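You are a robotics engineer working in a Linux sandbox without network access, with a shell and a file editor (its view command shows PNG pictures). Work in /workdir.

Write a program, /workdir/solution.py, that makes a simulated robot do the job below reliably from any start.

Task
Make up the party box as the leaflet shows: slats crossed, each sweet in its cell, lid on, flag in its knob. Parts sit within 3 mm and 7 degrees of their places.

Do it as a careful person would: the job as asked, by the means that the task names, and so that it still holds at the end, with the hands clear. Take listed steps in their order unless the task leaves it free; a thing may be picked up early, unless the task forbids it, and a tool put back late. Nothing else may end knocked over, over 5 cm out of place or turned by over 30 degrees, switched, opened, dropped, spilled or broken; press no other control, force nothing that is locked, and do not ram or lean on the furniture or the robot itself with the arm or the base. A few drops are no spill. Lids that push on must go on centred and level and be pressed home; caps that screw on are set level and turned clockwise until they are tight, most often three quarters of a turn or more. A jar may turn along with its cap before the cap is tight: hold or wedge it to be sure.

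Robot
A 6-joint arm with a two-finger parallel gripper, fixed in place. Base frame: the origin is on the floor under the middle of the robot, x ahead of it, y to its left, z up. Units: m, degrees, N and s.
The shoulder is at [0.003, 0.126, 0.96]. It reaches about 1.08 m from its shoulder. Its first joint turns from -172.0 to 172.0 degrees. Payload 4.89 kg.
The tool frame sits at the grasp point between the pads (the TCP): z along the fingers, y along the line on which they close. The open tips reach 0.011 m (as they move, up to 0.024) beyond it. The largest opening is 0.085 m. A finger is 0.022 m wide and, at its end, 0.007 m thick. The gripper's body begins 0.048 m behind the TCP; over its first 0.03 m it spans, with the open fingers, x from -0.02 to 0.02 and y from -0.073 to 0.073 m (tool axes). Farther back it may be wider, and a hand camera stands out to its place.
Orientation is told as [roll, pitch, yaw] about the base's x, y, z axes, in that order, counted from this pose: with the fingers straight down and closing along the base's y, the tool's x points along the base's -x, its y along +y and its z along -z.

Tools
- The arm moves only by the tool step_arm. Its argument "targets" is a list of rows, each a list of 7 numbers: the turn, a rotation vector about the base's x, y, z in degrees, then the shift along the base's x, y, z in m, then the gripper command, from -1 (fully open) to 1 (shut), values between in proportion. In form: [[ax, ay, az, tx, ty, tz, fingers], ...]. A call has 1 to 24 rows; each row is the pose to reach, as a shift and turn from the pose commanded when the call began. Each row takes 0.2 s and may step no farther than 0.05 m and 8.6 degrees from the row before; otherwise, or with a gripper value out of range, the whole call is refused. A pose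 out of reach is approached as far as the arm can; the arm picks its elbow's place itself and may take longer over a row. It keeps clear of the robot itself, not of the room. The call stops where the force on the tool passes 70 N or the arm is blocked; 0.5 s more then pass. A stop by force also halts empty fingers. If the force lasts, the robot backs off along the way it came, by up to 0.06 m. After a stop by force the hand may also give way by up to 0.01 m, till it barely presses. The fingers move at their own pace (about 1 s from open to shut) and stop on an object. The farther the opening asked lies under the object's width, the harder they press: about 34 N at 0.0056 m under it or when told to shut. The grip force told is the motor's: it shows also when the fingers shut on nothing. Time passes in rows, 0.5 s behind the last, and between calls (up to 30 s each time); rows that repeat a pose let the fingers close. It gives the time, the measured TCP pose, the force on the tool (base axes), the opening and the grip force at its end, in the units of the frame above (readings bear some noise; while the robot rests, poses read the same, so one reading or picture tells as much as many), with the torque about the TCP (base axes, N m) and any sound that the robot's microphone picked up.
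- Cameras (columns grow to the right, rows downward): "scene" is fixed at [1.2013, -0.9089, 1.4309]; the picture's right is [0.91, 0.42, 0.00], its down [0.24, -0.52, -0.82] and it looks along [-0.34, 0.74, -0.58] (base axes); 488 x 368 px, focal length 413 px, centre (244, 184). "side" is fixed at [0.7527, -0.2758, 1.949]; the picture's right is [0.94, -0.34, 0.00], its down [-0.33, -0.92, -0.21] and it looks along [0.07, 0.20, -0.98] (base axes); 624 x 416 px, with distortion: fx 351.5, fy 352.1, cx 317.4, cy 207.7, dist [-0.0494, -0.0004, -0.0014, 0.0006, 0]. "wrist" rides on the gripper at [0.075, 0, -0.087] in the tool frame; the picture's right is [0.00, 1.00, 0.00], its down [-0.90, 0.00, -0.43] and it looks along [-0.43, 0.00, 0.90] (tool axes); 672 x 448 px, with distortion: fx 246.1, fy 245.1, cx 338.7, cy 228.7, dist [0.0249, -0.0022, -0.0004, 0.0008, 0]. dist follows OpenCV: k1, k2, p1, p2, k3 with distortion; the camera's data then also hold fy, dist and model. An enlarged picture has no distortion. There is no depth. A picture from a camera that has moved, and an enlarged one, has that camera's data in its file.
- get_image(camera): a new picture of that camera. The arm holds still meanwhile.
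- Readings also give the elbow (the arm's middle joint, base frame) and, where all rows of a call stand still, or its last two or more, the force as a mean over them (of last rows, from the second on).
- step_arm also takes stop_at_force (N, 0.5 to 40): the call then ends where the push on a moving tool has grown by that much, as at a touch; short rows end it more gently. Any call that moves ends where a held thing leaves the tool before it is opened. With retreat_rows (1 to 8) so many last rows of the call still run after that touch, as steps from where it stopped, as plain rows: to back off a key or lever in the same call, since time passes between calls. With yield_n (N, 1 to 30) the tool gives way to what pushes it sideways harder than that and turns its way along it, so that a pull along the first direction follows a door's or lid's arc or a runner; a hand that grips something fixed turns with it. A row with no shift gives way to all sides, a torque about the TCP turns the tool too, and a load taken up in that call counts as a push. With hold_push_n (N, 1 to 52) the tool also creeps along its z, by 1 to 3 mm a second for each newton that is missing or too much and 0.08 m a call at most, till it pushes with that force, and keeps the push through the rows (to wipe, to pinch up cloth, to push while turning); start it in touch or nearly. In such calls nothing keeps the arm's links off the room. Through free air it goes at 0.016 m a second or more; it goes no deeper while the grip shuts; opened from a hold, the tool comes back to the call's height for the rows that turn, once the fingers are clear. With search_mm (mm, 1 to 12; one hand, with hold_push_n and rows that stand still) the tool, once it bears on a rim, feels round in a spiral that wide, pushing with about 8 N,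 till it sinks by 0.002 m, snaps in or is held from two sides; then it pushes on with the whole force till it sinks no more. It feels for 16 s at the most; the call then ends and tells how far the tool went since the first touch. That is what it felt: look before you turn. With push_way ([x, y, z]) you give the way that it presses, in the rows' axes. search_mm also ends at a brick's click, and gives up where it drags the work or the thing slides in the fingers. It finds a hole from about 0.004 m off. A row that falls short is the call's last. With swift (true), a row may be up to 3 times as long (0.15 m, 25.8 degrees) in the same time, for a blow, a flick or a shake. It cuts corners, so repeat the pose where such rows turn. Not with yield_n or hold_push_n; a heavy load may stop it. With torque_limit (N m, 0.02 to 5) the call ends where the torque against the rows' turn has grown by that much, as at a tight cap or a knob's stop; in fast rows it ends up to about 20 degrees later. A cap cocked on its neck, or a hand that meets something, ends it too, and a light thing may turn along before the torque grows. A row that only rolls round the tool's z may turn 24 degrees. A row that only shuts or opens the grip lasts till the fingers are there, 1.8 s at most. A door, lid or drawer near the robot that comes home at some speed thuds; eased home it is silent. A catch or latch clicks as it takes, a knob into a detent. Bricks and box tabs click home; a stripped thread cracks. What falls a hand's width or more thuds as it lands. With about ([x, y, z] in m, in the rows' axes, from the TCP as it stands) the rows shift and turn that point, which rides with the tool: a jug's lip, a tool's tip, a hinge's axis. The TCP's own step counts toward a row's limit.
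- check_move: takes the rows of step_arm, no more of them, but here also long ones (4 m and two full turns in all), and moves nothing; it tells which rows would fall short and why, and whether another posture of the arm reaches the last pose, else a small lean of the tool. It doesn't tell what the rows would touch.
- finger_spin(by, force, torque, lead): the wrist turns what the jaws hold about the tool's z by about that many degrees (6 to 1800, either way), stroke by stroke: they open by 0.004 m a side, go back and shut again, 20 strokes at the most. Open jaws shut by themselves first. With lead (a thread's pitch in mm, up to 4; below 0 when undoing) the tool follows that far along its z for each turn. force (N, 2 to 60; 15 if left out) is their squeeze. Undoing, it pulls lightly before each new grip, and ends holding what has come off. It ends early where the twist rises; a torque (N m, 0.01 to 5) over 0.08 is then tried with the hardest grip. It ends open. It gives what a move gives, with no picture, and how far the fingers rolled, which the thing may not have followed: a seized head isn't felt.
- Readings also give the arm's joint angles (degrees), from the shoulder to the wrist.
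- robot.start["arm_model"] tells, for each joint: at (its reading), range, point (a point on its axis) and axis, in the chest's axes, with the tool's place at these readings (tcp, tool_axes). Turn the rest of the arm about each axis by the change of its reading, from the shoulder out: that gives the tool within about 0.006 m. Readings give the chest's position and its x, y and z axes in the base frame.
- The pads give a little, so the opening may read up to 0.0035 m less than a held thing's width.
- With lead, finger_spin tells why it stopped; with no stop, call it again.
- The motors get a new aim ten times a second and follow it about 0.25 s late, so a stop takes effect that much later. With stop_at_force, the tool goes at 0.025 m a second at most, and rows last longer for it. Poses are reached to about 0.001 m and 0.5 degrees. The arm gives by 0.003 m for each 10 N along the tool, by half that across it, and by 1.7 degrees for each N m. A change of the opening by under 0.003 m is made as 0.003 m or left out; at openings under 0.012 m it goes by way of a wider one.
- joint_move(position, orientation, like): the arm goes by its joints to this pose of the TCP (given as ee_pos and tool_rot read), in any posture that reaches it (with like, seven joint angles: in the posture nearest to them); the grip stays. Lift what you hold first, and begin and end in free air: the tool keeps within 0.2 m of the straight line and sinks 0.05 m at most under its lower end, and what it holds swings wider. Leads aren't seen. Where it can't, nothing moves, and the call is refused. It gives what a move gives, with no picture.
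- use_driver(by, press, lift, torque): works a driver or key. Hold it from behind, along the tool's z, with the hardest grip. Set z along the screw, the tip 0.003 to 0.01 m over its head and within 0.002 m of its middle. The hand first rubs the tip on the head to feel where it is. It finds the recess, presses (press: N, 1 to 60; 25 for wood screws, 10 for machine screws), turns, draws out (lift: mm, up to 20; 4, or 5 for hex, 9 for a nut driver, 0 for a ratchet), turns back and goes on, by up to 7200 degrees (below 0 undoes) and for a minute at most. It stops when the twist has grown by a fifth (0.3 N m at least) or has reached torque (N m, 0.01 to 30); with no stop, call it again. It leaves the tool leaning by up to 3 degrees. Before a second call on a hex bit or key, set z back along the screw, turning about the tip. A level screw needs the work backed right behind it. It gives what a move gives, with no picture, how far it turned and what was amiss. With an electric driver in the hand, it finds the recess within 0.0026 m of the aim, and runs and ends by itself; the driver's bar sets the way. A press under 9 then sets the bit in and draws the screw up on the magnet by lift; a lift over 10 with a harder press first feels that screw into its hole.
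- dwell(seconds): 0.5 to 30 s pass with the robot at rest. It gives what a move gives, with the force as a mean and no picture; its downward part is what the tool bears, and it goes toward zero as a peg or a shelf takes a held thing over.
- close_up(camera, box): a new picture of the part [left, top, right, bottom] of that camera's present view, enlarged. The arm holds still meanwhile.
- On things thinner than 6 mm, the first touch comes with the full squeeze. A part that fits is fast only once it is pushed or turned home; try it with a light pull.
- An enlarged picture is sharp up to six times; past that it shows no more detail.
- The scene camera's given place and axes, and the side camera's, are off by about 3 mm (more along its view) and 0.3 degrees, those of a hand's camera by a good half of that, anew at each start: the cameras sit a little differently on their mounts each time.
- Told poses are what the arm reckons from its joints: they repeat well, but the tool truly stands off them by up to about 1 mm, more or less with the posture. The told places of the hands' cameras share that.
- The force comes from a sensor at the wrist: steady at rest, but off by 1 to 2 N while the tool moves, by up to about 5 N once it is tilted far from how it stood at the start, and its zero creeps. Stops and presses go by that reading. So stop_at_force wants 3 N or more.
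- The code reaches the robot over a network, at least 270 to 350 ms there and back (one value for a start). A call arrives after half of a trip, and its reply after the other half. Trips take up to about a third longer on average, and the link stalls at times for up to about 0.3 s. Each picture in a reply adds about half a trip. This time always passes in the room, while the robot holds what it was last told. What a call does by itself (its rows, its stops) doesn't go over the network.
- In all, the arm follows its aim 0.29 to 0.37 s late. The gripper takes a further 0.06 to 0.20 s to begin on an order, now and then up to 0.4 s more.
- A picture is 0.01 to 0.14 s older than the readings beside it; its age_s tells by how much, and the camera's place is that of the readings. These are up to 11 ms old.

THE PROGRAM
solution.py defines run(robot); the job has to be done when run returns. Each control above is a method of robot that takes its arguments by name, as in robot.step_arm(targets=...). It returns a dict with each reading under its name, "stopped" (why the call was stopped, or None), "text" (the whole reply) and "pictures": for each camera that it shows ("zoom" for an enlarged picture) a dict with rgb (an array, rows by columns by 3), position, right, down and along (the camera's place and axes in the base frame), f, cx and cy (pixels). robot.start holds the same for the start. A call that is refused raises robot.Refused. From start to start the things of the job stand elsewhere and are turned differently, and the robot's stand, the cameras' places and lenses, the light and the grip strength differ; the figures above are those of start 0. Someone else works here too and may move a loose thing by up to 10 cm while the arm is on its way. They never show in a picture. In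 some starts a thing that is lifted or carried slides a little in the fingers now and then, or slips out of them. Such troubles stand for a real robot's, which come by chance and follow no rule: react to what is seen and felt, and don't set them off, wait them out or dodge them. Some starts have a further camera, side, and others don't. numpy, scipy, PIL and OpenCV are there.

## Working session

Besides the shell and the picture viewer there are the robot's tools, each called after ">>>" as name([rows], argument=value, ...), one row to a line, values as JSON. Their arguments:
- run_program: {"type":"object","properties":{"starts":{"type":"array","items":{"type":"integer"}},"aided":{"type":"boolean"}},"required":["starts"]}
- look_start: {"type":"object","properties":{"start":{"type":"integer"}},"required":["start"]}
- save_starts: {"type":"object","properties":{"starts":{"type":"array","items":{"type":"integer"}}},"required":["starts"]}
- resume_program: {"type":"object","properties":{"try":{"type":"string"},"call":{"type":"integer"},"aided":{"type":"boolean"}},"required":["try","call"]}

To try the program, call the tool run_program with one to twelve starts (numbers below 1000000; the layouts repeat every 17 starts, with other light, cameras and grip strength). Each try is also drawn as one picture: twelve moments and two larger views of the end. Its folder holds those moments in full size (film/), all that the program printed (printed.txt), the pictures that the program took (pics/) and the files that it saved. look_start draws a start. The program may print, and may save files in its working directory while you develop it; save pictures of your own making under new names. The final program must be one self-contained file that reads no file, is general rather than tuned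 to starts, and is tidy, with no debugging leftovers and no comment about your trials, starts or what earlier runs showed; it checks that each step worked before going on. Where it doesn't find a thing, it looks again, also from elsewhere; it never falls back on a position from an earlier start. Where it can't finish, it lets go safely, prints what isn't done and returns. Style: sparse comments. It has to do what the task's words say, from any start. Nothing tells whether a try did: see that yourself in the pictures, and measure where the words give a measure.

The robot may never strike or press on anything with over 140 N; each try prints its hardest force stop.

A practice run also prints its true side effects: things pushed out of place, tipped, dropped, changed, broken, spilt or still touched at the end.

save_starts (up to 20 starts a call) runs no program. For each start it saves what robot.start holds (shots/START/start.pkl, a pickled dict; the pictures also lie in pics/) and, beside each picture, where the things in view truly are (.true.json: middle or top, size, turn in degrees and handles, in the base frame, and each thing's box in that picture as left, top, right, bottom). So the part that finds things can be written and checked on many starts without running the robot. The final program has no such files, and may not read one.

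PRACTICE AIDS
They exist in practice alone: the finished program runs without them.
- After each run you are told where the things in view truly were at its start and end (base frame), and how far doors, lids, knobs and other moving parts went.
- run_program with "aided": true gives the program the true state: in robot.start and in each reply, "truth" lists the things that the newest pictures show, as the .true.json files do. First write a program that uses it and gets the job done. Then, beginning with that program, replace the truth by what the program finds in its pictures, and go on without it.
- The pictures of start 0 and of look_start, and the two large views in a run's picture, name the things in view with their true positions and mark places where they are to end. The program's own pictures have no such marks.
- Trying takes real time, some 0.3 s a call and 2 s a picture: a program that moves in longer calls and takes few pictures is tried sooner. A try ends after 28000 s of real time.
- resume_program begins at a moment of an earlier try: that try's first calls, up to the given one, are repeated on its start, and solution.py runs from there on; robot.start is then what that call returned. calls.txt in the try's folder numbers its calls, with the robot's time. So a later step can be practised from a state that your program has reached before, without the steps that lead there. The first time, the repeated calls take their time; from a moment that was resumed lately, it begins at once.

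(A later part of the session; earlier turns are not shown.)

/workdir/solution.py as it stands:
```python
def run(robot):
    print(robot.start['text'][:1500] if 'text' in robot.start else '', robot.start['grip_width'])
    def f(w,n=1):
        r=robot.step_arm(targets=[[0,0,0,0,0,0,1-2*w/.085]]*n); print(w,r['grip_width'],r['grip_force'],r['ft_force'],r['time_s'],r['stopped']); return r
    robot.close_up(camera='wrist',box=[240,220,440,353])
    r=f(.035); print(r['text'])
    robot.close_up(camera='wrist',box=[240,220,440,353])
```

```bash
cd /workdir && cat src/e_world.py
```

```text
# ---------------------------------------------------------------- what lies where

CELLS = {'chocolate': [(1, 1), (1, -1), (-1, 1), (-1, -1)], 'coconut': [(1, 0), (-1, 0)],
         'strawberry': [(0, 0)], 'fudge': [(0, 1), (0, -1)]}
FLOOR = .0055
SEATS = [('slat', shift(x, 0, FLOOR + .012) @ turn(Z, 90)) for x in (.028, -.028)] \
    + [('slat', shift(0, y, FLOOR + .012) @ turn(X, 180)) for y in (.028, -.028)] \
    + [(kind, shift(.056 * i, .056 * j, FLOOR + .017)) for kind in CELLS for i, j in CELLS[kind]] \
    + [('lid', shift(0, 0, FLOOR)), ('flag', shift(0, 0, .0545) @ turn(Z, 90))]
LID, FLAG = 13, 14
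COUNTS = {'leaflet': 1, 'box': 1, 'lid': 1, 'flag': 1, 'slat': 4, **{kind: len(CELLS[kind]) for kind in CELLS}}
RESTS = {'slat': (0, 0, 0, 90, 90, 60, 120), 'flag': (0, 90), **{kind: (0, 0, 70, 108) for kind in CELLS}}
SYMMETRY = {'slat': 180, 'flag': 180, 'lid': 90}
TABLE_GUESS = .74
FAINT, PLAUSIBLE, SURE = .17, .38, .55


def search(world, kind, views, seeds):
    """Likely poses: pins the shape to pixels of its colours in the ways it can rest, then climbs from the best."""
    poses, count = [], 8000 // len(views)
    for view, (colours, rows) in product(views, skin(kind)):
        pixels = np.argwhere(view.map(colours) * view.open > .5)[:, ::-1]
        if not len(pixels):
            continue
        rays = view.rays(pixels[RNG.integers(len(pixels), size=count)])
        T = np.tile(np.eye(4), (count, 1, 1))
        turns = np.c_[RNG.choice(RESTS.get(kind, [0]), count), RNG.uniform(0, 360, count)]
        T[:, :3, :3] = Rotation.from_euler('xz', turns, degrees=True).as_matrix()
        pins = np.einsum('nij,nj->ni', T[:, :3, :3], rows[RNG.integers(len(rows), size=count), :3])
        height = -(T[:, 2, :3] @ Thing(kind, T[0]).corners.T).min(1)
        if kind not in LEVEL_KINDS:
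            height += RNG.uniform(0, .045, count) * (RNG.random(count) < .3)
        for _ in range(3):
            z = world.floor(T[:, :3, 3]) + height + pins[:, 2]
            T[:, :3, 3] = view.eye + rays * ((z - view.eye[2]) / np.minimum(rays[:, 2], -.05))[:, None] - pins
        poses.append(T[world.on_table(T[:, :3, 3])])
    if not poses:
        return []
    poses = np.concatenate(poses)
    for count, kept in ((24, 4000), (100, 2000)):
        score = likeness(kind, poses, views, count=count)
        if kind in CELLS:
            score -= np.mean([likeness(kind, shift(*aside) @ poses, views, count=8) for aside in product(both(.027), repeat=2)], axis=0)
        poses = poses[np.argsort(-score)[:kept]]
    found = []
    while len(poses) and len(found) < seeds:
        found.append(climb(kind, poses[0], views, world.floor))
        apart = norm(poses[:, :3, 3] - poses[0, :3, 3], axis=1) > .015
        poses = poses[apart & (Thing(kind, found[-1]).distance(poses[:, :3, 3]) > .008)]
    return found


def overlap(thing, other, gap):
    points = np.vstack([rows[:60, :3] for _, rows in skin(thing.kind)])
    return np.mean(other.distance(apply(thing.T, points)) < gap)


def notch(slat, views):
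    """Turns the slat's frame so that z points out of its notches, adding to the evidence so far."""
    points = apply(slat.T, np.array([(x, 0, z) for z in both(.0075) for x in both(.028)]))
    evidence = min(slat.notches, .7)
    for view in views:
        cell = view.cell(view.project(points))
        sight = abs(unit(points[:2] - view.eye) @ slat.T[:3, :3])
        weight = np.clip(3 * sight[:, 1] - sight[:, 0] - .5, 0, 1) * view.open[cell][:2] * view.open[cell][2:]
        yellow = view.map(('yellow',))[cell]
        evidence += weight @ (yellow[:2] - yellow[2:])
    if evidence < 0:
        slat.T = slat.T @ turn(X, 180)
    slat.notches = abs(evidence)


def slide(slat, views, others):
    """Shifts the slat along its length to where the pictures show the most of it."""
    along = np.arange(-145, 146) / 1000
    points = apply(slat.T, np.array(list(product(along, [0], (-.009, -.003, .003, .009)))))
    shown = np.full(len(points), np.inf)
    for view in views:
        cell = view.cell(view.project(points))
        seen = (view.open[cell] > 0) & ~view.screened(points, [t for t in others if t.kind not in ('slat', 'rack')])
        shown[seen] = np.minimum(shown, view.map(('yellow',))[cell])[seen]
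    score = np.where(shown < np.inf, np.minimum(shown, .4) - .15, 0).reshape(len(along), -1).sum(1)
    slat.T = slat.T @ shift(along[83:-83][np.argmax(np.convolve(score, np.ones(167), 'valid') - abs(along[83:-83]) * 100)])


def patches(views, colour, height, size):
    """Level patches of this colour at least size cm wide, each as its points, the largest first."""
    grid = np.stack(np.meshgrid(np.arange(.2, 1.5, .01), np.arange(-1.2, 1.2, .01), [height]), -1)[:, :, 0]
    cells = [view.cell(view.project(grid)) for view in views]
    seen = sum(view.open[cell] for view, cell in zip(views, cells))
    shown = sum(view.open[cell] * view.map((colour,))[cell] for view, cell in zip(views, cells))
    count, labels = cv2.connectedComponents(cv2.morphologyEx((shown > .55 * seen).astype(np.uint8), cv2.MORPH_OPEN, np.ones((size, size))))
    return sorted((grid[labels == k] for k in range(1, count)), key=len, reverse=True)


def find_board(views):
    found = patches(views, 'teal', TABLE_GUESS + .012, 2)
    if not found or len(found[0]) < 300:
        return None
    points = np.vstack([p for p in found if len(p) > 20 and norm(p.mean(0) - found[0].mean(0)) < .6])
    corners = cv2.boxPoints(cv2.minAreaRect(points[:, :2].astype(np.float32)))
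    middle, across = corners.mean(0), min(corners[1] - corners[0], corners[2] - corners[1], key=norm)
    T = at(turn(Z, heading(across * np.sign(across @ middle))), (*middle, points[0, 2]))
    return fit(Thing('board', T), views, slack=(.02, .02, .01, 0, 0, 3), reaches=(20, 10, 4, 2))


def find_leaflet(board, views):
    """The pose beside the board at which the most paper shows on the leaflet's face and the least around it."""
    grid = np.array(list(product([0], np.arange(-.24, .241, .02), np.arange(-.326, .031, .02))))
    inside = (abs(grid[:, 1]) < .21) & (abs(grid[:, 2] + .148) < .148)
    face = apply(shift(*LEAFLET_TOP) @ turn(Y, -LEAFLET_LEAN), grid)
    best = board.T @ shift(-.29, -.2, -.012)
    for steps, counts in (((.02, .03, 6), (4, 15, 3)), ((.005, .008, 1.5), (4, 3, 3))):
        offsets = product(*(step * np.arange(-count, count + 1) for step, count in zip(steps, counts)))
        poses = np.array([best @ shift(x, y) @ turn(Z, yaw) for x, y, yaw in offsets])
        score = 0
        for view in views:
            cell = view.cell(view.project(spread(poses, face)))
            paper = view.map(('paper',))[cell]
            score += (view.open[cell] * np.where(inside, paper - .3, -paper)).sum(1)
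        best = poses[np.argmax(score)]
    return best


class World:
    def __init__(self, board):
        self.board, self.things, self.fixed, self.done = board, [], [], set()

    @property
    def table(self):
        return self.board.p[2] - .012

    def all(self, kind):
        return [t for t in self.things + self.fixed if t.kind == kind]

    def one(self, kind):
        return next(iter(self.all(kind)), None)

    def around(self, *without):
        return [t for t in self.things + self.fixed if t not in without]

    def floor(self, points):
        z = np.where((abs(apply(inv(self.board.T), points)[..., :2]) < (.167, .442)).all(-1), self.board.p[2], self.table)
        for box in self.all('box'):
            z = np.where((abs(apply(inv(box.T), points)[..., :2]) < .084).all(-1), box.p[2] + FLOOR, z)
        return z

    def on_table(self, points):
        within = norm((points - BASE)[..., :2], axis=-1) < 1.22
        return within & (abs(apply(inv(self.board.T), points)[..., :2]) < (.38, .575)).all(-1)

    def rise(self, thing):
        """How far the thing's lowest point is above what it would lie on."""
        return apply(thing.T, thing.corners)[:, 2].min() - self.floor(thing.p)

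    def credit(self, thing):
        """The thing's match, marked down if it would hang in the air."""
        borne = self.rise(thing) < .009 or any(t.distance(apply(thing.T, thing.beads)).min() < .008 for t in self.all('box') + self.all('lid'))
        return thing.match * (1 if borne else .7)

    def boxed(self):
        """The things that are in or on the box."""
        box = self.one('box')
        return [t for t in self.things if t is not box and (abs(apply(inv(box.T) @ t.T, t.beads)[:, :2]) < .086).all(1).any()]

    def seat(self, number):
        kind, T = SEATS[number]
        T = self.one('box').T @ T
        return at(T, (*self.one('lid').p[:2], T[2, 3])) if kind == 'flag' and self.one('lid') else T

    def occupant(self, number, tolerance, lenient):
        kind = SEATS[number][0]
        for thing in self.all(kind):
            error = inv(self.seat(number)) @ thing.T
            twist = wrap(heading(error[:3, 0]), SYMMETRY.get(kind, 1))
            near = norm(error[:2, 3]) < tolerance + .0006 * (lenient or thing.nudges > 1) and abs(error[2, 3]) < .0035
            if near and angle(error[:3, 2], Z) < 6 and abs(twist) < 5.5:
                return thing

    def groove(self, slat):
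        """The seat that the slat seems to stand in, whichever way up."""
        for number in range(4) if self.one('box') else ():
            corners = apply(inv(self.seat(number)) @ slat.T, np.array(list(product(both(.08), [0], both(.012)))))
            if (abs(abs(corners) - (.08, 0, .012)) < (.012, .003, .009)).all():
                return number

    def cell(self, sweet):
        """The centre of the cell that the sweet has sunk into."""
        if sweet.kind in CELLS and self.done >= set(range(4)):
            for number in range(4, LID):
                if (abs(apply(inv(self.seat(number)), sweet.p)) < (.02, .02, .006)).all():
                    return self.seat(number)[:3, 3]

    def covered(self):
        return self.done >= set(range(LID)) and self.one('lid') in self.boxed()

    def settle(self, thing):
        """Lays the thing flat on the floor if it nearly lies so."""
        up = thing.T[:3, :3] @ unit(np.round(thing.T[2, :3]))
        flat = Thing(thing.kind, at(pose(spin(np.cross(up, Z))) @ thing.T, thing.p))
        flat.T = shift(0, 0, -self.rise(flat)) @ flat.T
        near = norm(apply(flat.T, flat.corners) - apply(thing.T, thing.corners), axis=1).max() < .0028
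        if near:
            thing.T = flat.T
        return near

    def measure(self, thing, views, others=None):
        """Refines the thing's pose, taking it to rest flat where it nearly does."""
        others, kind = others or self.around(thing), thing.kind
        if kind in CELLS:
            self.measure_sweet(thing, views, others)
        elif kind == 'slat':
            self.measure_slat(thing, views, others)
        elif kind in LEVEL_KINDS:
            thing.T = at(level(thing.T), (*thing.p[:2], self.board.p[2] if kind == 'box' else self.table))
            fit(thing, views, others, (.01, .01, .0005, 0, 0, 5), reaches=(12, 6, 4, 2, 2), blur=.1)
        else:
            fit(thing, views, others)
            if kind == 'lid' and self.settle(thing):
                fit(thing, views, others, (.003, .003, .0003, 0, 0, 2), reaches=(3, 2))
        return thing

    def measure_slat(self, slat, views, others):
        number = self.groove(slat)
        if number not in self.done or self.seated_match(number, views, others) < SURE:
            fit(slat, views, others, reaches=(6, 4))
            slide(slat, views, others)
            fit(slat, views, others, reaches=(4, 2, 2))
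            number = number if self.groove(slat) is None else self.groove(slat)
            if number is None or self.seated_match(number, views, others) < .92 * slat.match:
                if self.settle(slat):
                    fit(slat, views, others, (.003, .003, .0003, 0, 0, 2), reaches=(3, 2))
                return notch(slat, views)
        slat.match = self.seated_match(number, views, others)
        if number in self.done | {2, 3}:
            slat.T = self.seat(number)
        else:
            slat.T = self.seat(number) @ turn(X, 180 * (slat.tilt > 90))
            notch(slat, views)

    def seated_match(self, number, views, others):
        return fit(Thing('slat', self.seat(number)), views, others, (.0005, .0005, .0005, 0, 0, .3), reaches=(2,)).match

    def measure_sweet(self, thing, views, others):
        fit(thing, views, others, reaches=(6, 4))
        height = self.floor(thing.p) + .017
        resting = abs(thing.p[2] - height) < .009
        if resting:
            ray = thing.p - np.mean([view.eye for view in views], axis=0)
            thing.T = shift(*ray * (height - thing.p[2]) / ray[2]) @ thing.T
        lying = np.array([at(turn(Z, yaw) @ turn(Y, tilt), thing.p) for tilt in (45, 70, 108) for yaw in range(0, 360, 20)])
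        lying = lying[np.argsort(-likeness(thing.kind, lying, views))[:2]]
        slack = (.005, .005, .0007 if resting else .005)
        options = [fit(Thing(thing.kind, T), views, others, (*slack, tilt, tilt, tilt), reaches=(4, 2, 2))
                   for T, tilt in ((shift(*thing.p), 0), (thing.T, 10), (lying[0], 10), (lying[1], 10))]
        best = max(options, key=lambda t: t.match * (1.05 if t.tilt < .01 else 1 if t.tilt > 55 else .85))
        thing.T, thing.match = best.T, best.match

    def move_box(self, T):
        """Notes that the box, with what is in it, stands at T or a quarter turn from that."""
        box = self.one('box')
        T = T @ turn(Z, 90 * round(heading(T[:3, :3].T @ box.T[:3, 0]) / 90))
        for thing in self.boxed():
            if thing.kind not in ('lid', 'flag'):
                thing.T = T @ inv(box.T) @ thing.T
        box.T = T

    def track_box(self, views):
        """Measures the box again; a lid that is down around it tells where it is."""
        box, lid = self.one('box'), self.one('lid')
        if not self.covered():
            seen = self.measure(copy(box), views, self.around(box))
            if seen.match < PLAUSIBLE:
                raise Setback('the box is not where it was')
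            self.move_box(seen.T)
        elif self.measure(lid, views).tilt < 1 and abs(self.rise(lid)) < .002 and norm(lid.p - box.p) < .02:
            self.move_box(at(level(lid.T), (*lid.p[:2], box.p[2])))

    def locate(self, kind, views, guesses, count):
        """Up to count things of this kind, the most convincing first."""
        known = [t for t in self.things if t.kind != 'box' or kind == 'lid']
        options, found = [self.measure(Thing(kind, T), views) for T in guesses], []
        for skipped in (None, known, known, []):
            sure = [t for t in found if self.credit(t) > SURE]
            if len(sure) == count:
                break
            if skipped is not None:
                rest = [view.without(skipped + sure) for view in views]
                options += [self.measure(Thing(kind, T), views) for T in search(self, kind, rest, count - len(sure) + 2)]
            found = []
            for thing in sorted(options, key=self.credit, reverse=True):
                if thing.match > PLAUSIBLE and self.rise(thing) > -.012 and self.on_table(thing.p) and len(found) < count \
                        and all(overlap(thing, t, .006) < .4 for t in found):
                    found.append(thing)
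        return found

    def screen(self, view):
        """Keeps the view from mistaking the cloth or the room for parts."""
        for cloth in self.all('cloth'):
            view.blank(cloth)
        table = Thing('table', self.board.T, [block((-.38, .39), both(.59), (-.013, -.012), 'grey')])
        view.open &= cv2.dilate(view.cover([table, *self.things]), np.ones((21, 21)))
        return view

    def survey(self, views):
        first = not self.things
        if first:
            self.board = find_board(views) or self.board
            self.fixed = [Thing('cloth', np.eye(4), [Part([(x, y, self.table + z) for x, y, _ in patch for z in (0, .11)], 'yellow')])
                          for patch in patches(views, 'yellow', self.table + .047, 5)
                          if self.on_table(patch).any() and np.mean(self.floor(patch)) < self.table + .006]
        for kind, count in COUNTS.items():
            if kind in ('slat', *CELLS) and self.covered():
                continue
            before, self.things = self.all(kind), [t for t in self.things if t.kind != kind]
            guesses = [t.T for t in before] + [box.T @ T for box in self.all('box') for k, T in SEATS if k == kind]
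            if kind == 'leaflet':
                found = [self.measure(Thing(kind, T), views) for T in guesses + [find_leaflet(self.board, views)]]
                found = [t for t in found if t.match >= max(PLAUSIBLE, *(t.match for t in found))][:1]
            else:
                found = self.locate(kind, views, guesses, count)
            for thing, old in product(found, before):
                if norm(thing.T - old.T) < .1 and norm(thing.p - old.p) < .005:
                    thing.notches = max(thing.notches, old.notches)
            self.things += before or found if kind == 'box' else found or (before if kind == 'leaflet' else [])
            if kind == 'leaflet':
                views = [self.screen(view) for view in views]
            if kind == 'box' and found:
                T = found[0].T
                found[0].T = at(self.board.T, T[:3, 3])
                self.move_box(T)
        sweets = [t for t in self.things if t.kind in CELLS]
        self.things = [t for t in self.things if t not in sweets or all(o.match <= t.match or norm(o.p - t.p) > .02 for o in sweets)]
        if first:
            self.fixed += [Thing('rack', at(level(t.T), (*t.p[:2], self.board.p[2] + .012))) for t in self.all('slat') if abs(t.tilt - 90) > 70]
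            self.fixed += [Thing('stand', shift(*t.p[:2], self.board.p[2])) for t in self.all('flag') if t.tilt < 20]
```

```bash
cd /workdir && cat src/g_plan.py
```

```text
# ---------------------------------------------------------------- planning

TILTS = (0, 8, -8, 16, -16, 24, -24, 32, -32, -40, -48, -56, -64)
STANDOFF, CRUISE, CLEAR, ROOMY, RIM = .05, .066, .0002, .008, .032
EASY = 3.5
FACING = {'slat': (Y, .33), 'flag': (Y, .6), 'leaflet': (turn(Y, -LEAFLET_LEAN)[:3, 0], .65)}
Grasp = namedtuple('Grasp', 'cost tool grip width opening')
Goal = namedtuple('Goal', 'cost T seat')
Plan = namedtuple('Plan', 'cost thing grasp goal')


def room(world, tools, width, skip=(), load=None):
    """For each tool pose, the narrowest gap between the robot, with its load (thing, grip), and the world."""
    reached, centres, radii = links(tools)
    lowest = (centres[..., 2] - radii).min(1)
    gap = np.where(reached & (lowest > world.board.p[2] + .01), .02, -1)
    things = world.around(*skip)
    middles = [apply(thing.T, thing.middle) for thing in things]
    for thing, middle in zip(things, middles):
        near = (gap > -1) & (lowest < middle[2] + thing.radius)
        if near.any():
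            gap[near] = np.minimum(gap[near], (thing.distance(centres[near], .1) - radii).min(1) - .012)
    for mover, grip in [(Thing('gripper', np.eye(4), gripper(round(width, 3))), np.eye(4))] + ([load] if load else []):
        live = np.flatnonzero(gap > -.01)
        poses, shape = tools[live] @ grip, Thing(mover.kind, np.eye(4), mover.parts)
        beads = spread(poses, shape.beads)
        gap[live[(beads[..., 2] - world.floor(beads)).min(1) < CLEAR]] = -1
        for thing, middle in zip(things, middles):
            near = shape.distance(spread(inv(poses), middle[None]), 0)[:, 0] < thing.radius + .02
            if near.any():
                apart = np.minimum(thing.distance(beads[near]).min(1),
                                   shape.distance(spread(inv(poses[near]) @ thing.T, thing.corners)).min(1))
                gap[live[near]] = np.minimum(gap[live[near]], apart - .005 * (thing.kind == 'leaflet'))
    return gap


def access(world, tools, width, skip=(), load=None):
    """Room at these tool poses and on the ways in and out of them."""
    gap = room(world, tools, width, skip, load)
    for way in (tools @ shift(0, 0, -STANDOFF), shift(0, 0, STANDOFF) @ tools, tools @ shift(0, 0, -.02), shift(0, 0, .02) @ tools):
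        live = gap > CLEAR
        if live.any():
            gap[live] = np.minimum(gap[live], room(world, way[live], width, skip))
    return gap


def squeeze(gap):
    """The cost of so little room."""
    return np.where(gap > CLEAR, np.interp(gap, (0, .002, ROOMY), (8, 2, 0)), np.inf)


def lowest(T, parts):
    return min(apply(T, part.points)[:, 2].min() for part in parts)


def route(world, start, end, width, load=None):
    """The corners of a clear way: up, across and down, higher and with detours if need be."""
    a, b = split(start), split(end)
    height = max(a[2], b[2], 0 if load or norm((b - a)[:2]) < .1 else world.table + .15)
    for attempt in range(400):
        doubt = max(attempt - 4, 0) / 400
        corners = np.array([a, (a + b) / 2, b])
        corners[:, 2] = height + (.015 * attempt if not doubt else RNG.uniform(-.1 * doubt, .04 + .3 * doubt, 3))
        if doubt:
            corners[:, :2] += RNG.normal(size=(3, 2)) * [[.01 + .1 * doubt], [.06], [.01 + .1 * doubt]]
            corners[1, 3:] = a[3:] + (b - a)[3:] * RNG.random(3)
            corners[::2, 2] = np.maximum(corners[::2, 2], (a[2], b[2]))
        corners = [join(x) for x in corners]
        tools = glide([start, *corners, end], .015, 5)
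        near = [norm(tools[:, :3, 3] - T[:3, 3], axis=1) + .1 * norm(tools[:, :3, 0] - T[:3, 0], axis=1) for T in (start, end)]
        margin = np.minimum(.3 * np.minimum(near[0] - .02, near[1]), .011)
        if links(tools)[0].all() and all((room(world, tools[part], width, load[:1] if load else (), load) > margin[part]).all()
                                         for part in (np.s_[::4], np.s_[:])):
            return corners
    raise Setback('no clear way for the arm')


def holds(thing):
    """Ways to hold the thing: cost, the tool at the point to be gripped, depth past it, width, the thing once gripped."""
    T, kind = thing.T, thing.kind
    if kind in CELLS:
        frame = at(turn(Z, heading(T[:3, 2])), apply(T, -.003 * Z))
        for yaw, tilt, depth in product(range(0, 360, 5), range(-64, 37, 4), (.007, .005)):
            askew = abs(np.sin(np.radians(yaw)) * np.sin(np.radians(thing.tilt)))
            yield abs(tilt) / 10 + 4 * askew + 1500 * (.007 - depth), frame @ hand(yaw, tilt), depth, .037, T
    elif kind == 'slat':
        for roll, yaw, tilt, along in product((0, 180), (0, 180), TILTS[:7], (0, .011, -.011)):
            lean = (T @ turn(X, roll))[2, 1:3]
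            for back in {0, np.clip(np.degrees(np.arctan2(*lean)), -25, 25).round()} if lean[1] > .5 else ():
                for depth in (0, -.003):
                    yield (abs(tilt) / 10 + 200 * abs(along) - 600 * depth + .02 * abs(back),
                           T @ turn(X, roll - back) @ shift(along) @ hand(yaw, tilt), depth, .003, T @ turn(X, -back))
        for roll, yaw, tilt, along, depth in product(both(90), (0, 180), TILTS[:5], np.arange(-3, 4) * .02, (.006, .0035, .001)):
            lean = (T @ turn(X, roll))[2, 1:3]
            for back in {0, 5 * round(np.degrees(np.arctan2(*lean)) / 5)} if lean[1] > .5 else ():
                rise, width = np.abs(turn(X, back)[2, 1:3] * .024)
                yield (8 + abs(tilt) / 4 + 60 * abs(along) - 200 * depth + abs(back) / 10,
                       T @ turn(X, roll - back) @ shift(along) @ hand(yaw, tilt),
                       depth + rise / 2 - .011 * abs(np.sin(np.radians(tilt))), round(width + rise / 8, 3), T)
    elif kind == 'flag':
        for yaw, tilt in product((0, 180), TILTS[:7]):
            yield abs(tilt) / 10, T @ shift(0, 0, .085) @ hand(yaw, tilt), .019, .004, T
        for yaw, tilt, (aside, depth) in product(both(90), range(-90, 91, 10), ((0, .012), (0, .0012), (.009, .001), (-.009, .001))):
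            yield (5 + abs(tilt) / 30 + 3 * (depth < .01) + 100 * abs(aside),
                   T @ shift(0, 0, .083) @ hand(yaw, tilt) @ shift(aside), depth, .038, T)
    elif kind == 'lid':
        for yaw, tilt, depth in product(range(0, 360, 15), TILTS[:9], (.017, .013)):
            yield abs(tilt) / 10 - 200 * depth, T @ shift(0, 0, .0675) @ hand(yaw, tilt), depth, .024, T
    else:
        for yaw in both(90):
            yield 0, T @ shift(*LEAFLET_TOP) @ turn(Y, -LEAFLET_LEAN) @ hand(yaw), .025, .003, T


def cell_holds(world, sweet):
    """Ways to pinch a sweet that has sunk into a cell, given as by holds."""
    points = apply(sweet.T, np.vstack([part.scatter(1500)[0] for part in sweet.parts]))
    for yaw, depth in product(range(0, 360, 15), (.002, 0, -.002, -.0035)):
        frame = at(level(world.one('box').T), sweet.p) @ hand(yaw)
        x, y, z = apply(inv(frame), points).T
        y = y[(abs(x) < .011) & (z < depth)]
        yield 3 - 300 * depth, frame @ shift(0, (y.min() + y.max()) / 2), depth, round(np.ptp(y), 3), sweet.T


def grasps(world, thing):
    """The grasps for which there is room, roughly the best first."""
    sunk = world.cell(thing) is not None
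    spare = .004 if sunk else .037 if thing.kind == 'leaflet' else .015
    options = [(cost + RNG.uniform(0, .3), frame @ shift(0, 0, depth - fingertip(width)), width, T)
               for cost, frame, depth, width, T in (cell_holds(world, thing) if sunk else holds(thing))]
    reached = links(np.array([option[1] for option in options]))[0]
    options = sorted(compress(options, reached), key=lambda option: option[0])
    options = options[::len(options) // 1300 + 1]
    alone = copy(world)
    alone.things, alone.fixed = [thing], []
    for k in range(0, len(options), 60):
        for width in {option[2] for option in options[k:k + 60]}:
            batch = [option for option in options[k:k + 60] if option[2] == width]
            tools = np.array([option[1] for option in batch])
            gaps = access(world, tools, width + spare, [thing])
            live = gaps > CLEAR
            if live.any():
                live[live] = np.minimum(room(world, tools[live], width, [thing]),
                                        room(alone, tools[live], width + spare) + .005 * (thing.kind == 'leaflet')) > CLEAR
            for (cost, tool, _, T), gap in compress(zip(batch, gaps), live):
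                yield Grasp(cost + squeeze(gap), tool, inv(tool) @ T, width, width + spare)


def above_cells(world, tool, width, gap):
    """The tool raised, if need be, till its fingers are this gap above the box's rim."""
    return shift(0, 0, max(world.one('box').p[2] + RIM + gap - lowest(tool, gripper(round(width, 3))), 0)) @ tool


def seat_goals(world, thing, seats, grasp):
    goals = []
    for number in seats:
        seat = world.seat(number)
        if thing.kind in CELLS:
            if abs(grasp.grip[1, 2]) < .07:
                for yaw in range(0, 360, 90):
                    tool = seat @ turn(Z, yaw - heading(grasp.grip[1, :3])) @ inv(grasp.grip)
                    goals.append(Goal(0, above_cells(world, tool, grasp.width, .003) @ grasp.grip, number))
        elif thing.kind != 'slat' or grasp.width < .01:
            goals += [Goal(0, seat @ turn(Z, yaw), number) for yaw in range(0, 360, SYMMETRY[thing.kind])]
    return goals


def free_spots(world, thing):
    """Places on the board with room around them and within easy reach, with their costs."""
    spots = apply(world.board.T, np.array(list(product(np.arange(-.13, .131, .02), np.arange(-.4, .401, .02), [0]))))
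    free = np.min([t.distance(spots + .005 * Z, .1) + .03 * (t.kind == 'rack') for t in world.around(thing)], axis=0)
    costs = 60 * np.maximum(.055 + thing.radius - free, 0) + 10 * abs(norm((spots - BASE)[:, :2], axis=1) - .75) + 2 * norm(spots - thing.p, axis=1)
    costs += RNG.uniform(0, .5, len(spots)) + 100 * (free < .035) + 100 * (norm(spots - thing.p, axis=1) < .03)
    return [(costs[k], spots[k]) for k in np.argsort(costs)[:40] if costs[k] < 100]


def parking_goals(thing, attitudes, spots):
    goals = []
    for (cost, R), yaw in product(attitudes, range(0, 360, 20)):
        T = at(turn(Z, yaw) @ R, (0, 0, 0))
        T = shift(0, 0, .001 - lowest(T, thing.parts)) @ T
        goals += [Goal(cost + price + 2 * abs(T[0, 2]), shift(*spot) @ T, None) for price, spot in spots]
    return goals


def upright_goals(thing, spots, notches_up, grasp):
    """Ways to set the thing down so that it can be taken straight to its seat next."""
    if thing.kind in CELLS:
        attitudes = [(tilt, hand(0, tilt) @ grasp.grip) for tilt in TILTS]
        attitudes = [(abs(tilt) / 20 + angle(R[:3, 2], Z) / 6, R) for tilt, R in attitudes if angle(R[:3, 2], Z) < 21]
        return parking_goals(thing, attitudes, spots)
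    if thing.kind == 'slat' and grasp.width > .01:
        lean = shift(-.0024, 0, .0162) @ turn(Y, 40) @ turn(X, 0 if notches_up else 180)
        return [Goal(cost, edge @ lean @ turn(Z, yaw), edge) for cost, edge in spots for yaw in both(90)]
    return []


def pushes(edge):
    """The open hand where it has pushed a slat that leans on this edge of the board nearly upright."""
    return np.array([edge @ shift(-.0178, 0, .0012 + fingertip(.06)) @ hand(yaw) for yaw in (0, 180)])


def leaning_sites(world, thing):
    """Frames on the table at the board's edges, x pointing into the board, where a slat can be stood up."""
    edges = [world.board.T @ turn(Z, yaw) @ shift(-depth, along, -.012)
             for yaw, depth, length in ((0, .165, .44), (90, .44, .165), (180, .165, .44), (270, .44, .165))
             for along in np.arange(.06 - length, length - .059, .03)]
    sites = []
    for edge in edges:
        takes = np.array([edge @ shift(-.001, 0, .0135 + fingertip(.003)) @ hand(yaw) for yaw in both(90)])
        cost = sum(squeeze(access(world, tools, width, [thing])).min() for tools, width in ((pushes(edge), .06), (takes, .018)))
        if cost < np.inf:
            sites.append((cost + 3 * norm(edge[:3, 3] - thing.p) + RNG.uniform(0, .5), edge))
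    return sites


def best_plan(world, thing, goals_for, now):
    """The cheapest of the first few pairs of grasp and goal for which there is room."""
    plans, failures = [], 0
    for grasp in grasps(world, thing):
        goals = sorted(goals_for(grasp), key=lambda goal: goal.cost)
        if not goals:
            continue
        tools = np.array([goal.T for goal in goals]) @ inv(grasp.grip)
        reached = np.flatnonzero(links(tools)[0])[:400]
        for k in range(0, len(reached), 40):
            batch = reached[k:k + 40]
            load = None if isinstance(goals[0].seat, int) else (thing, grasp.grip)
            costs = squeeze(access(world, tools[batch], grasp.width + .003, [thing], load))
            yaw = split(grasp.tool)[5]
            costs += [goals[i].cost + (abs(split(tools[i])[5] - yaw) + abs(split(now)[5] - yaw)) / 200 for i in batch]
            if costs.min() < np.inf:
                plans.append(Plan(grasp.cost + costs.min(), thing, grasp, goals[batch[np.argmin(costs)]]))
                break
            failures += len(batch)
        easy = len(plans) >= 6 and (len(goals) > 40 or min(plan.cost for plan in plans) < EASY)
        if easy or len(plans) >= 24 or failures > 8000:
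            break
    return min(plans, key=lambda plan: plan.cost, default=None)


def nudges(world, sweet, width):
    """Tool poses in which the closing fingertips push the sweet's top to the centre of its cell."""
    cell = world.cell(sweet)
    point = (*cell[:2], world.one('box').p[2] + RIM + .0008)
    tools = np.array([at(hand(heading(sweet.p - cell) + yaw, tilt), point) @ shift(0, 0, -fingertip(width))
                      for tilt in TILTS[:7] for yaw in both(90)])
    return np.array([above_cells(world, tool, width, .0008) for tool in tools])


def drags(world, thing):
    """A tool pose with the shut fingertips on top of the thing, and a shift that brings it into freer space."""
    points, others, options = apply(thing.T, thing.beads), world.around(thing), []
    spots = apply(thing.T, thing.middle + (thing.high - thing.low) * RNG.uniform(-.35, .35, (200, 3)))
    for spot, course, yaw, tilt in zip(spots, *RNG.uniform(0, 360, (2, 200)), RNG.choice(TILTS[:9], 200)):
        top = points[norm((points - spot)[:, :2], axis=1) < .013, 2].max(initial=0)
        tool = at(hand(yaw, tilt), (*spot[:2], top + .011 * abs(np.sin(np.radians(tilt))))) @ shift(0, 0, -fingertip(0))
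        move = (.03 if world.cell(thing) is None else .008) * turn(Z, course)[:3, 0]
        free = min(t.distance(points + k * move, .03).min() + .012 * (2 - k) for t in others for k in (.5, 1))
        options.append((abs(tilt) / 20 - 150 * min(free, .035) + 30 * move @ unit(thing.p - world.board.p), tool, shift(*move)))
    for _, tool, move in sorted(options, key=lambda option: option[0]):
        if (access(world, np.array([tool, move @ tool]), 0, [thing]) > CLEAR).all():
            return tool, move
    raise Setback(f'no way to move the {thing.kind}')


def viewpoint(world, things, now, views):
    """A tool pose from which the camera sees the things from close by, and from the side opposite these views."""
    point = np.mean([apply(thing.T, thing.middle) for thing in things], axis=0)
    distance = .1 if len(things) > 1 else .3 if things[0].kind == 'leaflet' else min(.06 + things[0].radius / 2, .11)
    options = list(product(range(0, 360, 30), (0, 15, -15, 30, -30, -45), (0, .04, .09, .15)))
    tools = np.array([at(level(world.board.T) @ hand(yaw, tilt), point) @ shift(0, 0, -distance - more) for yaw, tilt, more in options])
    costs = np.array([abs(tilt) / 20 + 25 * more + abs(split(T)[5] - split(now)[5]) / 150 for (_, tilt, more), T in zip(options, tools)])
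    sight = unit(spread(tools, MOUNT[None, :3, 3])[:, 0] - point)
    for thing in things:
        normal, needed = FACING.get(thing.kind, (Z, 0))
        costs += 20 * np.maximum(needed - abs(sight @ thing.T[:3, :3] @ normal), 0)
    for view in views:
        other = unit(view.eye - point)
        costs += np.maximum(35 - angle(sight, other), 0) / 5 + 3 * norm((sight + other)[:, :2], axis=1)
    for k in np.argsort(costs + RNG.uniform(0, .2, len(costs))):
        if room(world, tools[k:k + 1], WIDEST)[0] > .01:
            return tools[k]
    raise Setback('it cannot be seen from close by')
```

```bash
cd /workdir && cat src/c_view.py src/d_fit.py
```

```text
# ---------------------------------------------------------------- pictures

SHADES = [
    ('grey', (8, 8, 8), (73, 72, 68), (205, 205, 199)),
    ('white', (110, 108, 98), (206, 207, 196), (254, 254, 254)),
    ('teal', (35, 55, 50), (83, 124, 116), (125, 175, 166), (188, 241, 238)),
    ('wood', (48, 33, 13), (114, 92, 53), (167, 142, 93), (214, 194, 140), (250, 235, 190)),
    ('wood', (100, 70, 30), (160, 124, 70), (220, 184, 122)),
    ('wood', (140, 128, 98), (235, 224, 190)),
    ('fudge', (80, 48, 16), (157, 114, 56), (211, 170, 94), (251, 210, 128)),
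    ('dark', (8, 3, 1), (29, 16, 9), (50, 35, 29), (87, 70, 63)),
    ('yellow', (49, 30, 2), (111, 79, 10), (175, 147, 43), (244, 229, 100), (254, 250, 140)),
    ('yellow', (30, 24, 4), (74, 62, 19), (160, 140, 55)),
    ('yellow', (100, 75, 2), (200, 170, 20)),
    ('blue', (2, 12, 33), (7, 32, 75), (40, 80, 145), (80, 130, 200)),
    ('blue', (20, 30, 55), (60, 85, 125)),
    ('red', (26, 2, 0), (72, 21, 15), (150, 55, 45)),
    ('red', (81, 7, 4), (148, 28, 20), (211, 53, 42)),
    ('pink', (112, 60, 67), (200, 132, 152), (232, 174, 194), (254, 225, 245)),
    ('green', (6, 44, 16), (36, 98, 41), (60, 150, 70)),
    ('orange', (116, 50, 8), (189, 90, 30), (240, 130, 45)),
]
MOUNT = pose(spin(Y * np.radians(-25.48)) @ np.array([Y, -X, Z]).T, (.075, 0, -.0877))


def tone(rgb):
    r, g, b = np.log(np.array(rgb, np.float32) + 12).T
    return np.stack([r - g, b - g, (r + g + b) / 3], -1)


@lru_cache(maxsize=None)
def palette():
    """For every colour name, its probability over a 64 x 64 x 64 grid of RGB values."""
    grid = tone(255 * ((np.indices((64, 64, 64)).reshape(3, -1).T + .5) / 64) ** 2)
    odds = {}
    for name, *shades in SHADES:
        for a, b in zip(tone(shades[:-1]), tone(shades[1:])):
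            nearest = a + np.clip((grid[:, 2:] - a[2]) / (b[2] - a[2]), 0, 1) * (b - a)
            spread = .04 + .08 * norm(nearest[:, :2], axis=1)
            miss = (norm((grid - nearest)[:, :2], axis=1) / spread) ** 2 + ((grid - nearest)[:, 2] / .15) ** 2
            odds[name] = np.maximum(odds.get(name, 0), (1 + miss / 6) ** -4)
    total = sum(odds.values()) + .003
    return {name: (value / total).astype(np.float32) for name, value in odds.items()}


class View:
    def __init__(self, picture, T=None, fixtures=()):
        """T is the camera's pose; fixtures are the things that ride with the camera."""
        self.rgb, self.fixtures = picture['rgb'], list(fixtures)
        self.image = cv2.GaussianBlur(self.rgb.astype(np.float32), (0, 0), .7)
        self.T = pose(np.array([picture[k] for k in ('right', 'down', 'along')]).T, picture['position']) if T is None else T
        self.f = np.array([picture['f'], picture.get('fy', picture['f'])])
        self.centre = np.array([picture['cx'], picture['cy']]) - .5
        self.dist = np.array(picture.get('dist', np.zeros(5)), float)
        self.size = np.array(self.rgb.shape[1::-1])
        self.index = np.minimum(64 * np.sqrt(self.image / 255), 63).astype(np.int32) @ [4096, 64, 1]
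        self.maps = {}
        self.open = 1 - self.cover(self.fixtures)
        self.open[[0, -1]] = self.open[:, [0, -1]] = 0

    def map(self, colours):
        """For each pixel, the probability that it shows one of these colours."""
        if colours not in self.maps:
            self.maps[colours] = sum(self.plain(name) if name in ('white', 'paper') else palette()[name][self.index]
                                     for name in colours)
        return self.maps[colours]

    def plain(self, name):
        """White that is smooth or bright, unlike the speckled table."""
        grey, white = self.image.mean(2), palette()['white'][self.index]
        mean = cv2.blur(grey, (7, 7))
        rough = cv2.erode(np.sqrt(np.maximum(cv2.blur(grey * grey, (7, 7)) - mean ** 2, 0)) / (mean + 10), np.ones((9, 9)))
        if name == 'paper':
            return np.clip(1.5 - rough / .02, 0, 1) * np.clip(4 * white - .8, 0, 1)
        bright = cv2.dilate(cv2.erode(grey, np.ones((5, 5))), np.ones((7, 7)))
        return np.minimum(1.5 * white, 1) * np.clip(np.maximum(1.6 - rough / .03, (bright - 170) / 30), .1, 1)

    def blank(self, cloth):
        """Leaves out the yellow regions that belong to this cloth."""
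        count, labels = cv2.connectedComponents(cv2.dilate((self.map(('yellow',)) > .3).astype(np.uint8), np.ones((5, 5))))
        share = np.bincount(labels.ravel(), self.cover([cloth]).ravel()) / np.bincount(labels.ravel())
        self.open[(share > .3)[labels] & (labels > 0)] = 0

    def without(self, things):
        view = copy(self)
        view.open = self.open & (1 - cv2.dilate(self.cover(things), np.ones((5, 5))))
        return view

    def cell(self, pixels):
        column, row = np.moveaxis(np.clip(pixels + .5, 0, self.size - 1).astype(int), -1, 0)
        return row, column

    @property
    def eye(self):
        return self.T[:3, 3]

    def project(self, points):
        c = (points - self.eye) @ self.T[:3, :3]
        depth = np.maximum(c[..., 2], 1e-3)
        a, b = np.clip(c[..., 0] / depth, -2.5, 2.5), np.clip(c[..., 1] / depth, -2.5, 2.5)
        k1, k2, p1, p2 = self.dist[:4]
        r = a * a + b * b
        k = 1 + r * (k1 + k2 * r) + 2 * (p1 * b + p2 * a)
        return np.stack([a * k + p2 * r, b * k + p1 * r], -1) * self.f + self.centre

    def rays(self, pixels):
        K = np.array([[self.f[0], 0, self.centre[0]], [0, self.f[1], self.centre[1]], [0, 0, 1]])
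        flat = cv2.undistortPoints(np.array(pixels, float)[:, None], K, self.dist)[:, 0]
        return np.c_[flat, np.ones(len(flat))] @ self.T[:3, :3].T

    def cover(self, things):
        """Mask of the pixels that these things take up."""
        mask = np.zeros(self.rgb.shape[:2], np.uint8)
        for thing in things:
            for part in thing.parts:
                points = apply(thing.T, part.beads)
                points = points[(points - self.eye) @ self.T[:3, 2] > .005]
                if part.colours and len(points):
                    cv2.fillConvexPoly(mask, cv2.convexHull(self.project(points).round().astype(np.int32)), 1)
        return mask

    def screened(self, points, things, own=None):
        """Which points lie behind these things, or before a part of the same colour as their own."""
        rays = points - self.eye
        hidden = np.zeros(len(points), bool)
        for thing in things:
            middle = apply(thing.T, thing.middle) - self.eye
            near = norm(np.cross(unit(rays), middle), axis=1) < thing.radius
            if near.any():
                eye, local = apply(inv(thing.T), self.eye), rays[near] @ thing.T[:3, :3]
                for part in thing.parts:
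                    if part.colours and part is not own:
                        alike = own is not None and set(own.colours + own.contents) & set(part.colours + part.contents)
                        hidden[near] |= part.entry(eye, local) < (np.inf if alike else .999)
        return hidden

    def seek(self, pixels, normals, reach, inside):
        """Along each normal, the strongest edge at which the map `inside` falls off: its place and strength."""
        steps = np.arange(-reach - 3, reach + 3.01, .5)
        line = (pixels[:, None] + steps[:, None] * normals[:, None]).astype(np.float32)
        colour, within = (cv2.remap(image, line[..., 0], line[..., 1], cv2.INTER_LINEAR, borderMode=cv2.BORDER_REPLICATE)
                          for image in (self.image, inside))
        slope = norm(colour[:, 2:] - colour[:, :-2], axis=2)
        peak = (slope[:, 3:-3] >= slope[:, 2:-4]) & (slope[:, 3:-3] >= slope[:, 4:-2])
        fall = np.maximum(within[:, :-8], within[:, 2:-6]) - within[:, 8:]
        strength = peak * np.clip(fall, 0, .6) / .6 * np.minimum(slope[:, 3:-3], 25) ** .5
        rows = np.arange(len(pixels))
        k = np.argmax(strength * np.exp(-.5 * (steps[4:-4] / reach) ** 2), 1)
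        a, b, c = (slope[rows, k + i] for i in (2, 3, 4))
        offset = steps[k + 4] + .25 * np.clip((a - c) / np.minimum(a - 2 * b + c, -1e-6), -2, 2)
        return pixels + offset[:, None] * normals, strength[rows, k]


# ---------------------------------------------------------------- finding and measuring things

def solve(residuals, x, scale):
    """Robust least squares over parameters that each have a unit prior about zero."""
    count = len(x)
    for _ in range(4):
        r = residuals(x)
        J = np.stack([(residuals(x + 1e-3 * e) - r) / 1e-3 for e in np.eye(count)], 1)
        weighted = J.T / (1 + (r / scale) ** 2)
        x = x - np.linalg.solve(weighted @ J + np.eye(count), weighted @ r + x)
    return x


def edges(view, thing, others, reach):
    """Matches the thing's visible outline to the picture."""
    eye, found = apply(inv(thing.T), view.eye), []
    for part in thing.parts:
        if not part.colours:
            continue
        local, outward = part.outline(eye, 3 / view.f[0])
        points = apply(thing.T, local)
        beside = points + outward @ thing.T[:3, :3].T * norm(local - eye, axis=1)[:, None] * 1.5 / view.f[0]
        pixels = view.project(points)
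        normals = unit(view.project(beside) - pixels)
        seen = view.open[view.cell(pixels + 2 * normals)] & view.open[view.cell(pixels - 2 * normals)] > 0
        seen[seen] = ~view.screened(beside[seen], [thing, *others], part)
        if seen.any():
            hits, strength = view.seek(pixels[seen], normals[seen], reach, view.map(part.colours + part.contents))
            found.append(np.c_[local[seen], hits, normals[seen], strength > 1])
    return np.vstack(found) if found else np.zeros((0, 8))


def misfit(view, T, found):
    return ((view.project(apply(T, found[:, :3])) - found[:, 3:5]) * found[:, 5:7]).sum(1)


def fit(thing, views, others=(), slack=(.01, .01, .01, 15, 15, 15), axes=None, reaches=(6, 4, 2, 2), blur=.35):
    """Refines the thing's pose from edges; slack is the doubt in m and degrees along and about the axes."""
    others = [o for o in others if o is not thing]
    frame = at(np.eye(4) if axes is None else axes, apply(thing.T, thing.middle))
    rest, slack = inv(frame) @ thing.T, np.append(slack[:3], np.radians(slack[3:]))

    def moved(x):
        return frame @ pose(spin(x[3:6] * slack[3:]), x[:3] * slack[:3]) @ rest

    def residuals(x):
        """The last parameter lets blur swell or shrink the outline."""
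        return np.concatenate([misfit(v, moved(x), h) for v, h in zip(views, hits)]) + blur * x[6]

    x = np.zeros(7)
    for reach in reaches:
        found = [edges(view, thing, others, reach) for view in views]
        hits = [f[f[:, 7] > 0] for f in found]
        x = solve(residuals, x, reach / 4)
        thing.T = moved(x)
    good = np.sum(abs(residuals(x)) < 1.5)
    thing.match = np.sqrt(good / (sum(map(len, found)) + 5) * likeness(thing.kind, thing.T[None], views, [thing, *others])[0])
    return thing


@lru_cache(maxsize=None)
def skin(kind):
    """Surface points and normals of a shape, grouped by colour."""
    groups = {}
    for part in SHAPES[kind]:
        if part.colours:
            points, normals = part.scatter(int(60 + 1e5 * part.hull.area))
            bare = np.all([other.distance(points + 5e-4 * normals) > 0 for other in SHAPES[kind]], axis=0)
            bare &= (normals[:, 2] < .99) | (not part.contents)
            if any(other.contents == part.colours for other in SHAPES[kind]):
                normals = unit(normals + .7 * Z)  # the cup hides its filling from below
            groups.setdefault(part.colours, []).append(np.c_[points, normals][bare])
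    return [(colours, RNG.permutation(np.vstack(rows))) for colours, rows in groups.items()]


def likeness(kind, poses, views, screens=None, count=150):
    """How well the pictures show the shape's colours at each of these poses, from 0 to 1."""
    logs, weights = [], []
    witnesses = sum(view.open[view.cell(view.project(poses[:, :3, 3]))] for view in views)
    for colours, rows in skin(kind):
        points, normals = spread(poses, rows[:count, :3]), rows[:count, 3:] @ poses[:, :3, :3].transpose(0, 2, 1)
        total = np.full(len(poses), .05 * points.shape[1])
        shown = .1 * total
        for view in views:
            cell = view.cell(view.project(points))
            weight = np.maximum((normals * unit(view.eye - points)).sum(2), 0) * view.open[cell]
            if screens:
                weight[0] *= ~view.screened(points[0] + 5e-4 * normals[0], screens)
            shown += (weight * view.map(colours)[cell]).sum(1)
            total += weight.sum(1)
        logs.append(np.log(shown / total + .03))
        weights.append(total / points.shape[1])
    return np.exp(np.average(logs, axis=0, weights=weights)) * np.where((witnesses < 2) & (len(views) > 2), .5, 1)


def jolt(poses, kind, size, floor):
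    """Randomly disturbed copies of the poses, kept above the floor."""
    shape = Thing(kind, np.eye(4))
    count = len(poses)
    arms = np.array([np.delete(shape.high - shape.low, k).max() / 2 for k in range(3)])
    doubt = size * RNG.normal(size=(count, 6)) * (RNG.random((count, 6)) < RNG.uniform(.2, .8, (count, 1)))
    if kind in LEVEL_KINDS:
        doubt *= (3, 3, 0, 0, 0, 1)
    out = poses.copy()
    out[:, :3, :3] = poses[:, :3, :3] @ Rotation.from_rotvec(doubt[:, 3:] / arms * 1.5).as_matrix()
    out[:, :3, 3] += np.einsum('nij,nj->ni', poses[:, :3, :3], doubt[:, :3]) + (poses - out)[:, :3, :3] @ shape.middle
    lowest = (out[:, 2, :3] @ shape.corners.T).min(1) + out[:, 2, 3]
    out[:, 2, 3] += np.maximum(floor(out[:, :3, 3]) - .002 - lowest, 0)
    return out


def climb(kind, T, views, floor, sizes=(.012, .008, .005, .003, .002, .001)):
    for size in sizes:
        poses = np.concatenate([T[None], jolt(np.repeat(T[None], 150, 0), kind, size, floor)])
        T = poses[np.argmax(likeness(kind, poses, views, count=400 if kind == 'box' else 80))]
    return T


def calibrated(view, tool):
    """The camera's true mount, from the edges of the open fingers' pads (bright side to dark side)."""
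    rows = []
    for s in (-1, 1):
        for a, b, normal in (((.011, .0493, -.0228), (.011, .0493, -.0068), Y), ((.011, .04425, -.0228), (.011, .04425, .0032), -Y),
                             ((-.005, .04269, .0112), (.005, .04269, .0112), -Z), ((-.011, .04269, -.0148), (-.011, .04269, .0032), X)):
            rows += [np.r_[p, np.subtract(b, a), normal] * np.tile((1, s, 1), 3) for p in np.linspace(a, b, 14)]
    points, along, across = np.split(np.array(rows), 3, axis=1)
    view.T = tool @ MOUNT

    def error(x):
        return MOUNT @ pose(spin(.002 * x[3:]), .002 * x[:3]) @ inv(MOUNT)

    x = np.zeros(6)
    for reach in (15, 9, 5, 3):
        pixels, ahead, beside = (view.project(apply(tool @ error(x), points + 1e-4 * d)) for d in (0, along, across))
        normals = unit(ahead - pixels)[:, ::-1] * (1, -1)
        normals *= np.sign(((beside - pixels) * normals).sum(1))[:, None]
        hits, strength = view.seek(pixels, normals, reach, view.image.mean(2) / 40)
        found = np.c_[points, hits, normals][strength > 1]
        x = solve(lambda x: misfit(view, tool @ error(x), found), x, reach / 4)
    return inv(error(x)) @ MOUNT, np.sum(abs(misfit(view, tool @ error(x), found)) < 1.5) / len(points)
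```

```bash
cd /workdir && ls runs | tail -20 && ls runs/035_start7 && cat runs/035_start7/printed.txt | tail -40 && cat lg.sh res.py
```

```text
030_start0
031_start0
032_start0
032_start10
032_start12
032_start3
033_start3
034_start0
034_start1
034_start13
034_start2
034_start5
034_start6
035_start1
035_start13
035_start5
035_start6
035_start7
035_start8
036_start7
calls.txt
film
film.png
log.txt
pics
printed.txt
recs.pkl
solution.py
Starting over from what is there: it slipped out of the fingers
Starting over from what is there: it slipped out of the fingers
Starting over from what is there: it slipped out of the fingers
Starting over from what is there: it slipped out of the fingers
The party box is made up.
#!/bin/bash
# compact log: lg.sh RUN [pattern to drop] [width]
grep -v "^  \|^Trace\|^$\|^During\|run_path" /workdir/runs/$1/log.txt | grep -v "${2:-fing\|lower\|plant\|pick\|sight\|\]  box\|insp .* t0/0\|insp slat e[^t]*\(t180/180 \)\?m}" | sed 's/ t0\/0//g; s/box box/box/; s/ off\([0-9]*\):0.0,0.0,0.0 TRUE[^ ]* [^ ]*/ S\1/g; s/ tilt -*0,-*0//; s/ w0.0[0-9]* c/ c/; s/ t=[0-9]*//' | sed '/survey/{s/ | [a-z]* 0.[6-9][0-9]\( |\|$\)/\1/g;s/ | [a-z]* 0.[6-9][0-9]\( |\|$\)/\1/g;s/ | [a-z]* 0.[6-9][0-9]\( |\|$\)/\1/g}' | cut -c1-${3:-170}
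# res.py RUN CALL [extra.py]: builds solution.py that starts with the world recorded at/before that call
import sys,pickle,base64,glob
run,call=sys.argv[1],int(sys.argv[2])
R=[r for r in pickle.load(open(f'/workdir/runs/{run}/recs.pkl','rb')) if r['call']<=call][-1]
print('state of call',R['call'])
src=''.join(open(f).read() for f in sorted(glob.glob('/workdir/src/*.py')))
src+=f'''
import base64
R0=pickle.loads(base64.b64decode({base64.b64encode(pickle.dumps(R))!r}))
_init2=Job.__init__
def init2(s,r):
    _init2(s,r); W=s.world=World(Thing('board',R0['board'])); W.done=set(R0['done']); s.home=R0['home']; s.arm.mount=R0['mount']; s.surveys=1; s.reviewed=13 in W.done
    for k,T,n in R0['things']: t=Thing(k,T); t.notches=n; t.match=.7; W.things.append(t)
    W.fixed=[Thing(k,T,[Part(c,'yellow')] if k=='cloth' else None) for k,T,c in R0['fixed']]
    D.truth=R0['truth']; D.calls={call}
Job.__init__=init2
_survey=Job.survey
def survey2(s):
    if getattr(s,'once',0): return _survey(s)
    s.once=1
Job.survey=survey2
'''
for f in sys.argv[3:]: src+=open(f).read()
open('/workdir/solution.py','w').write(src)
```

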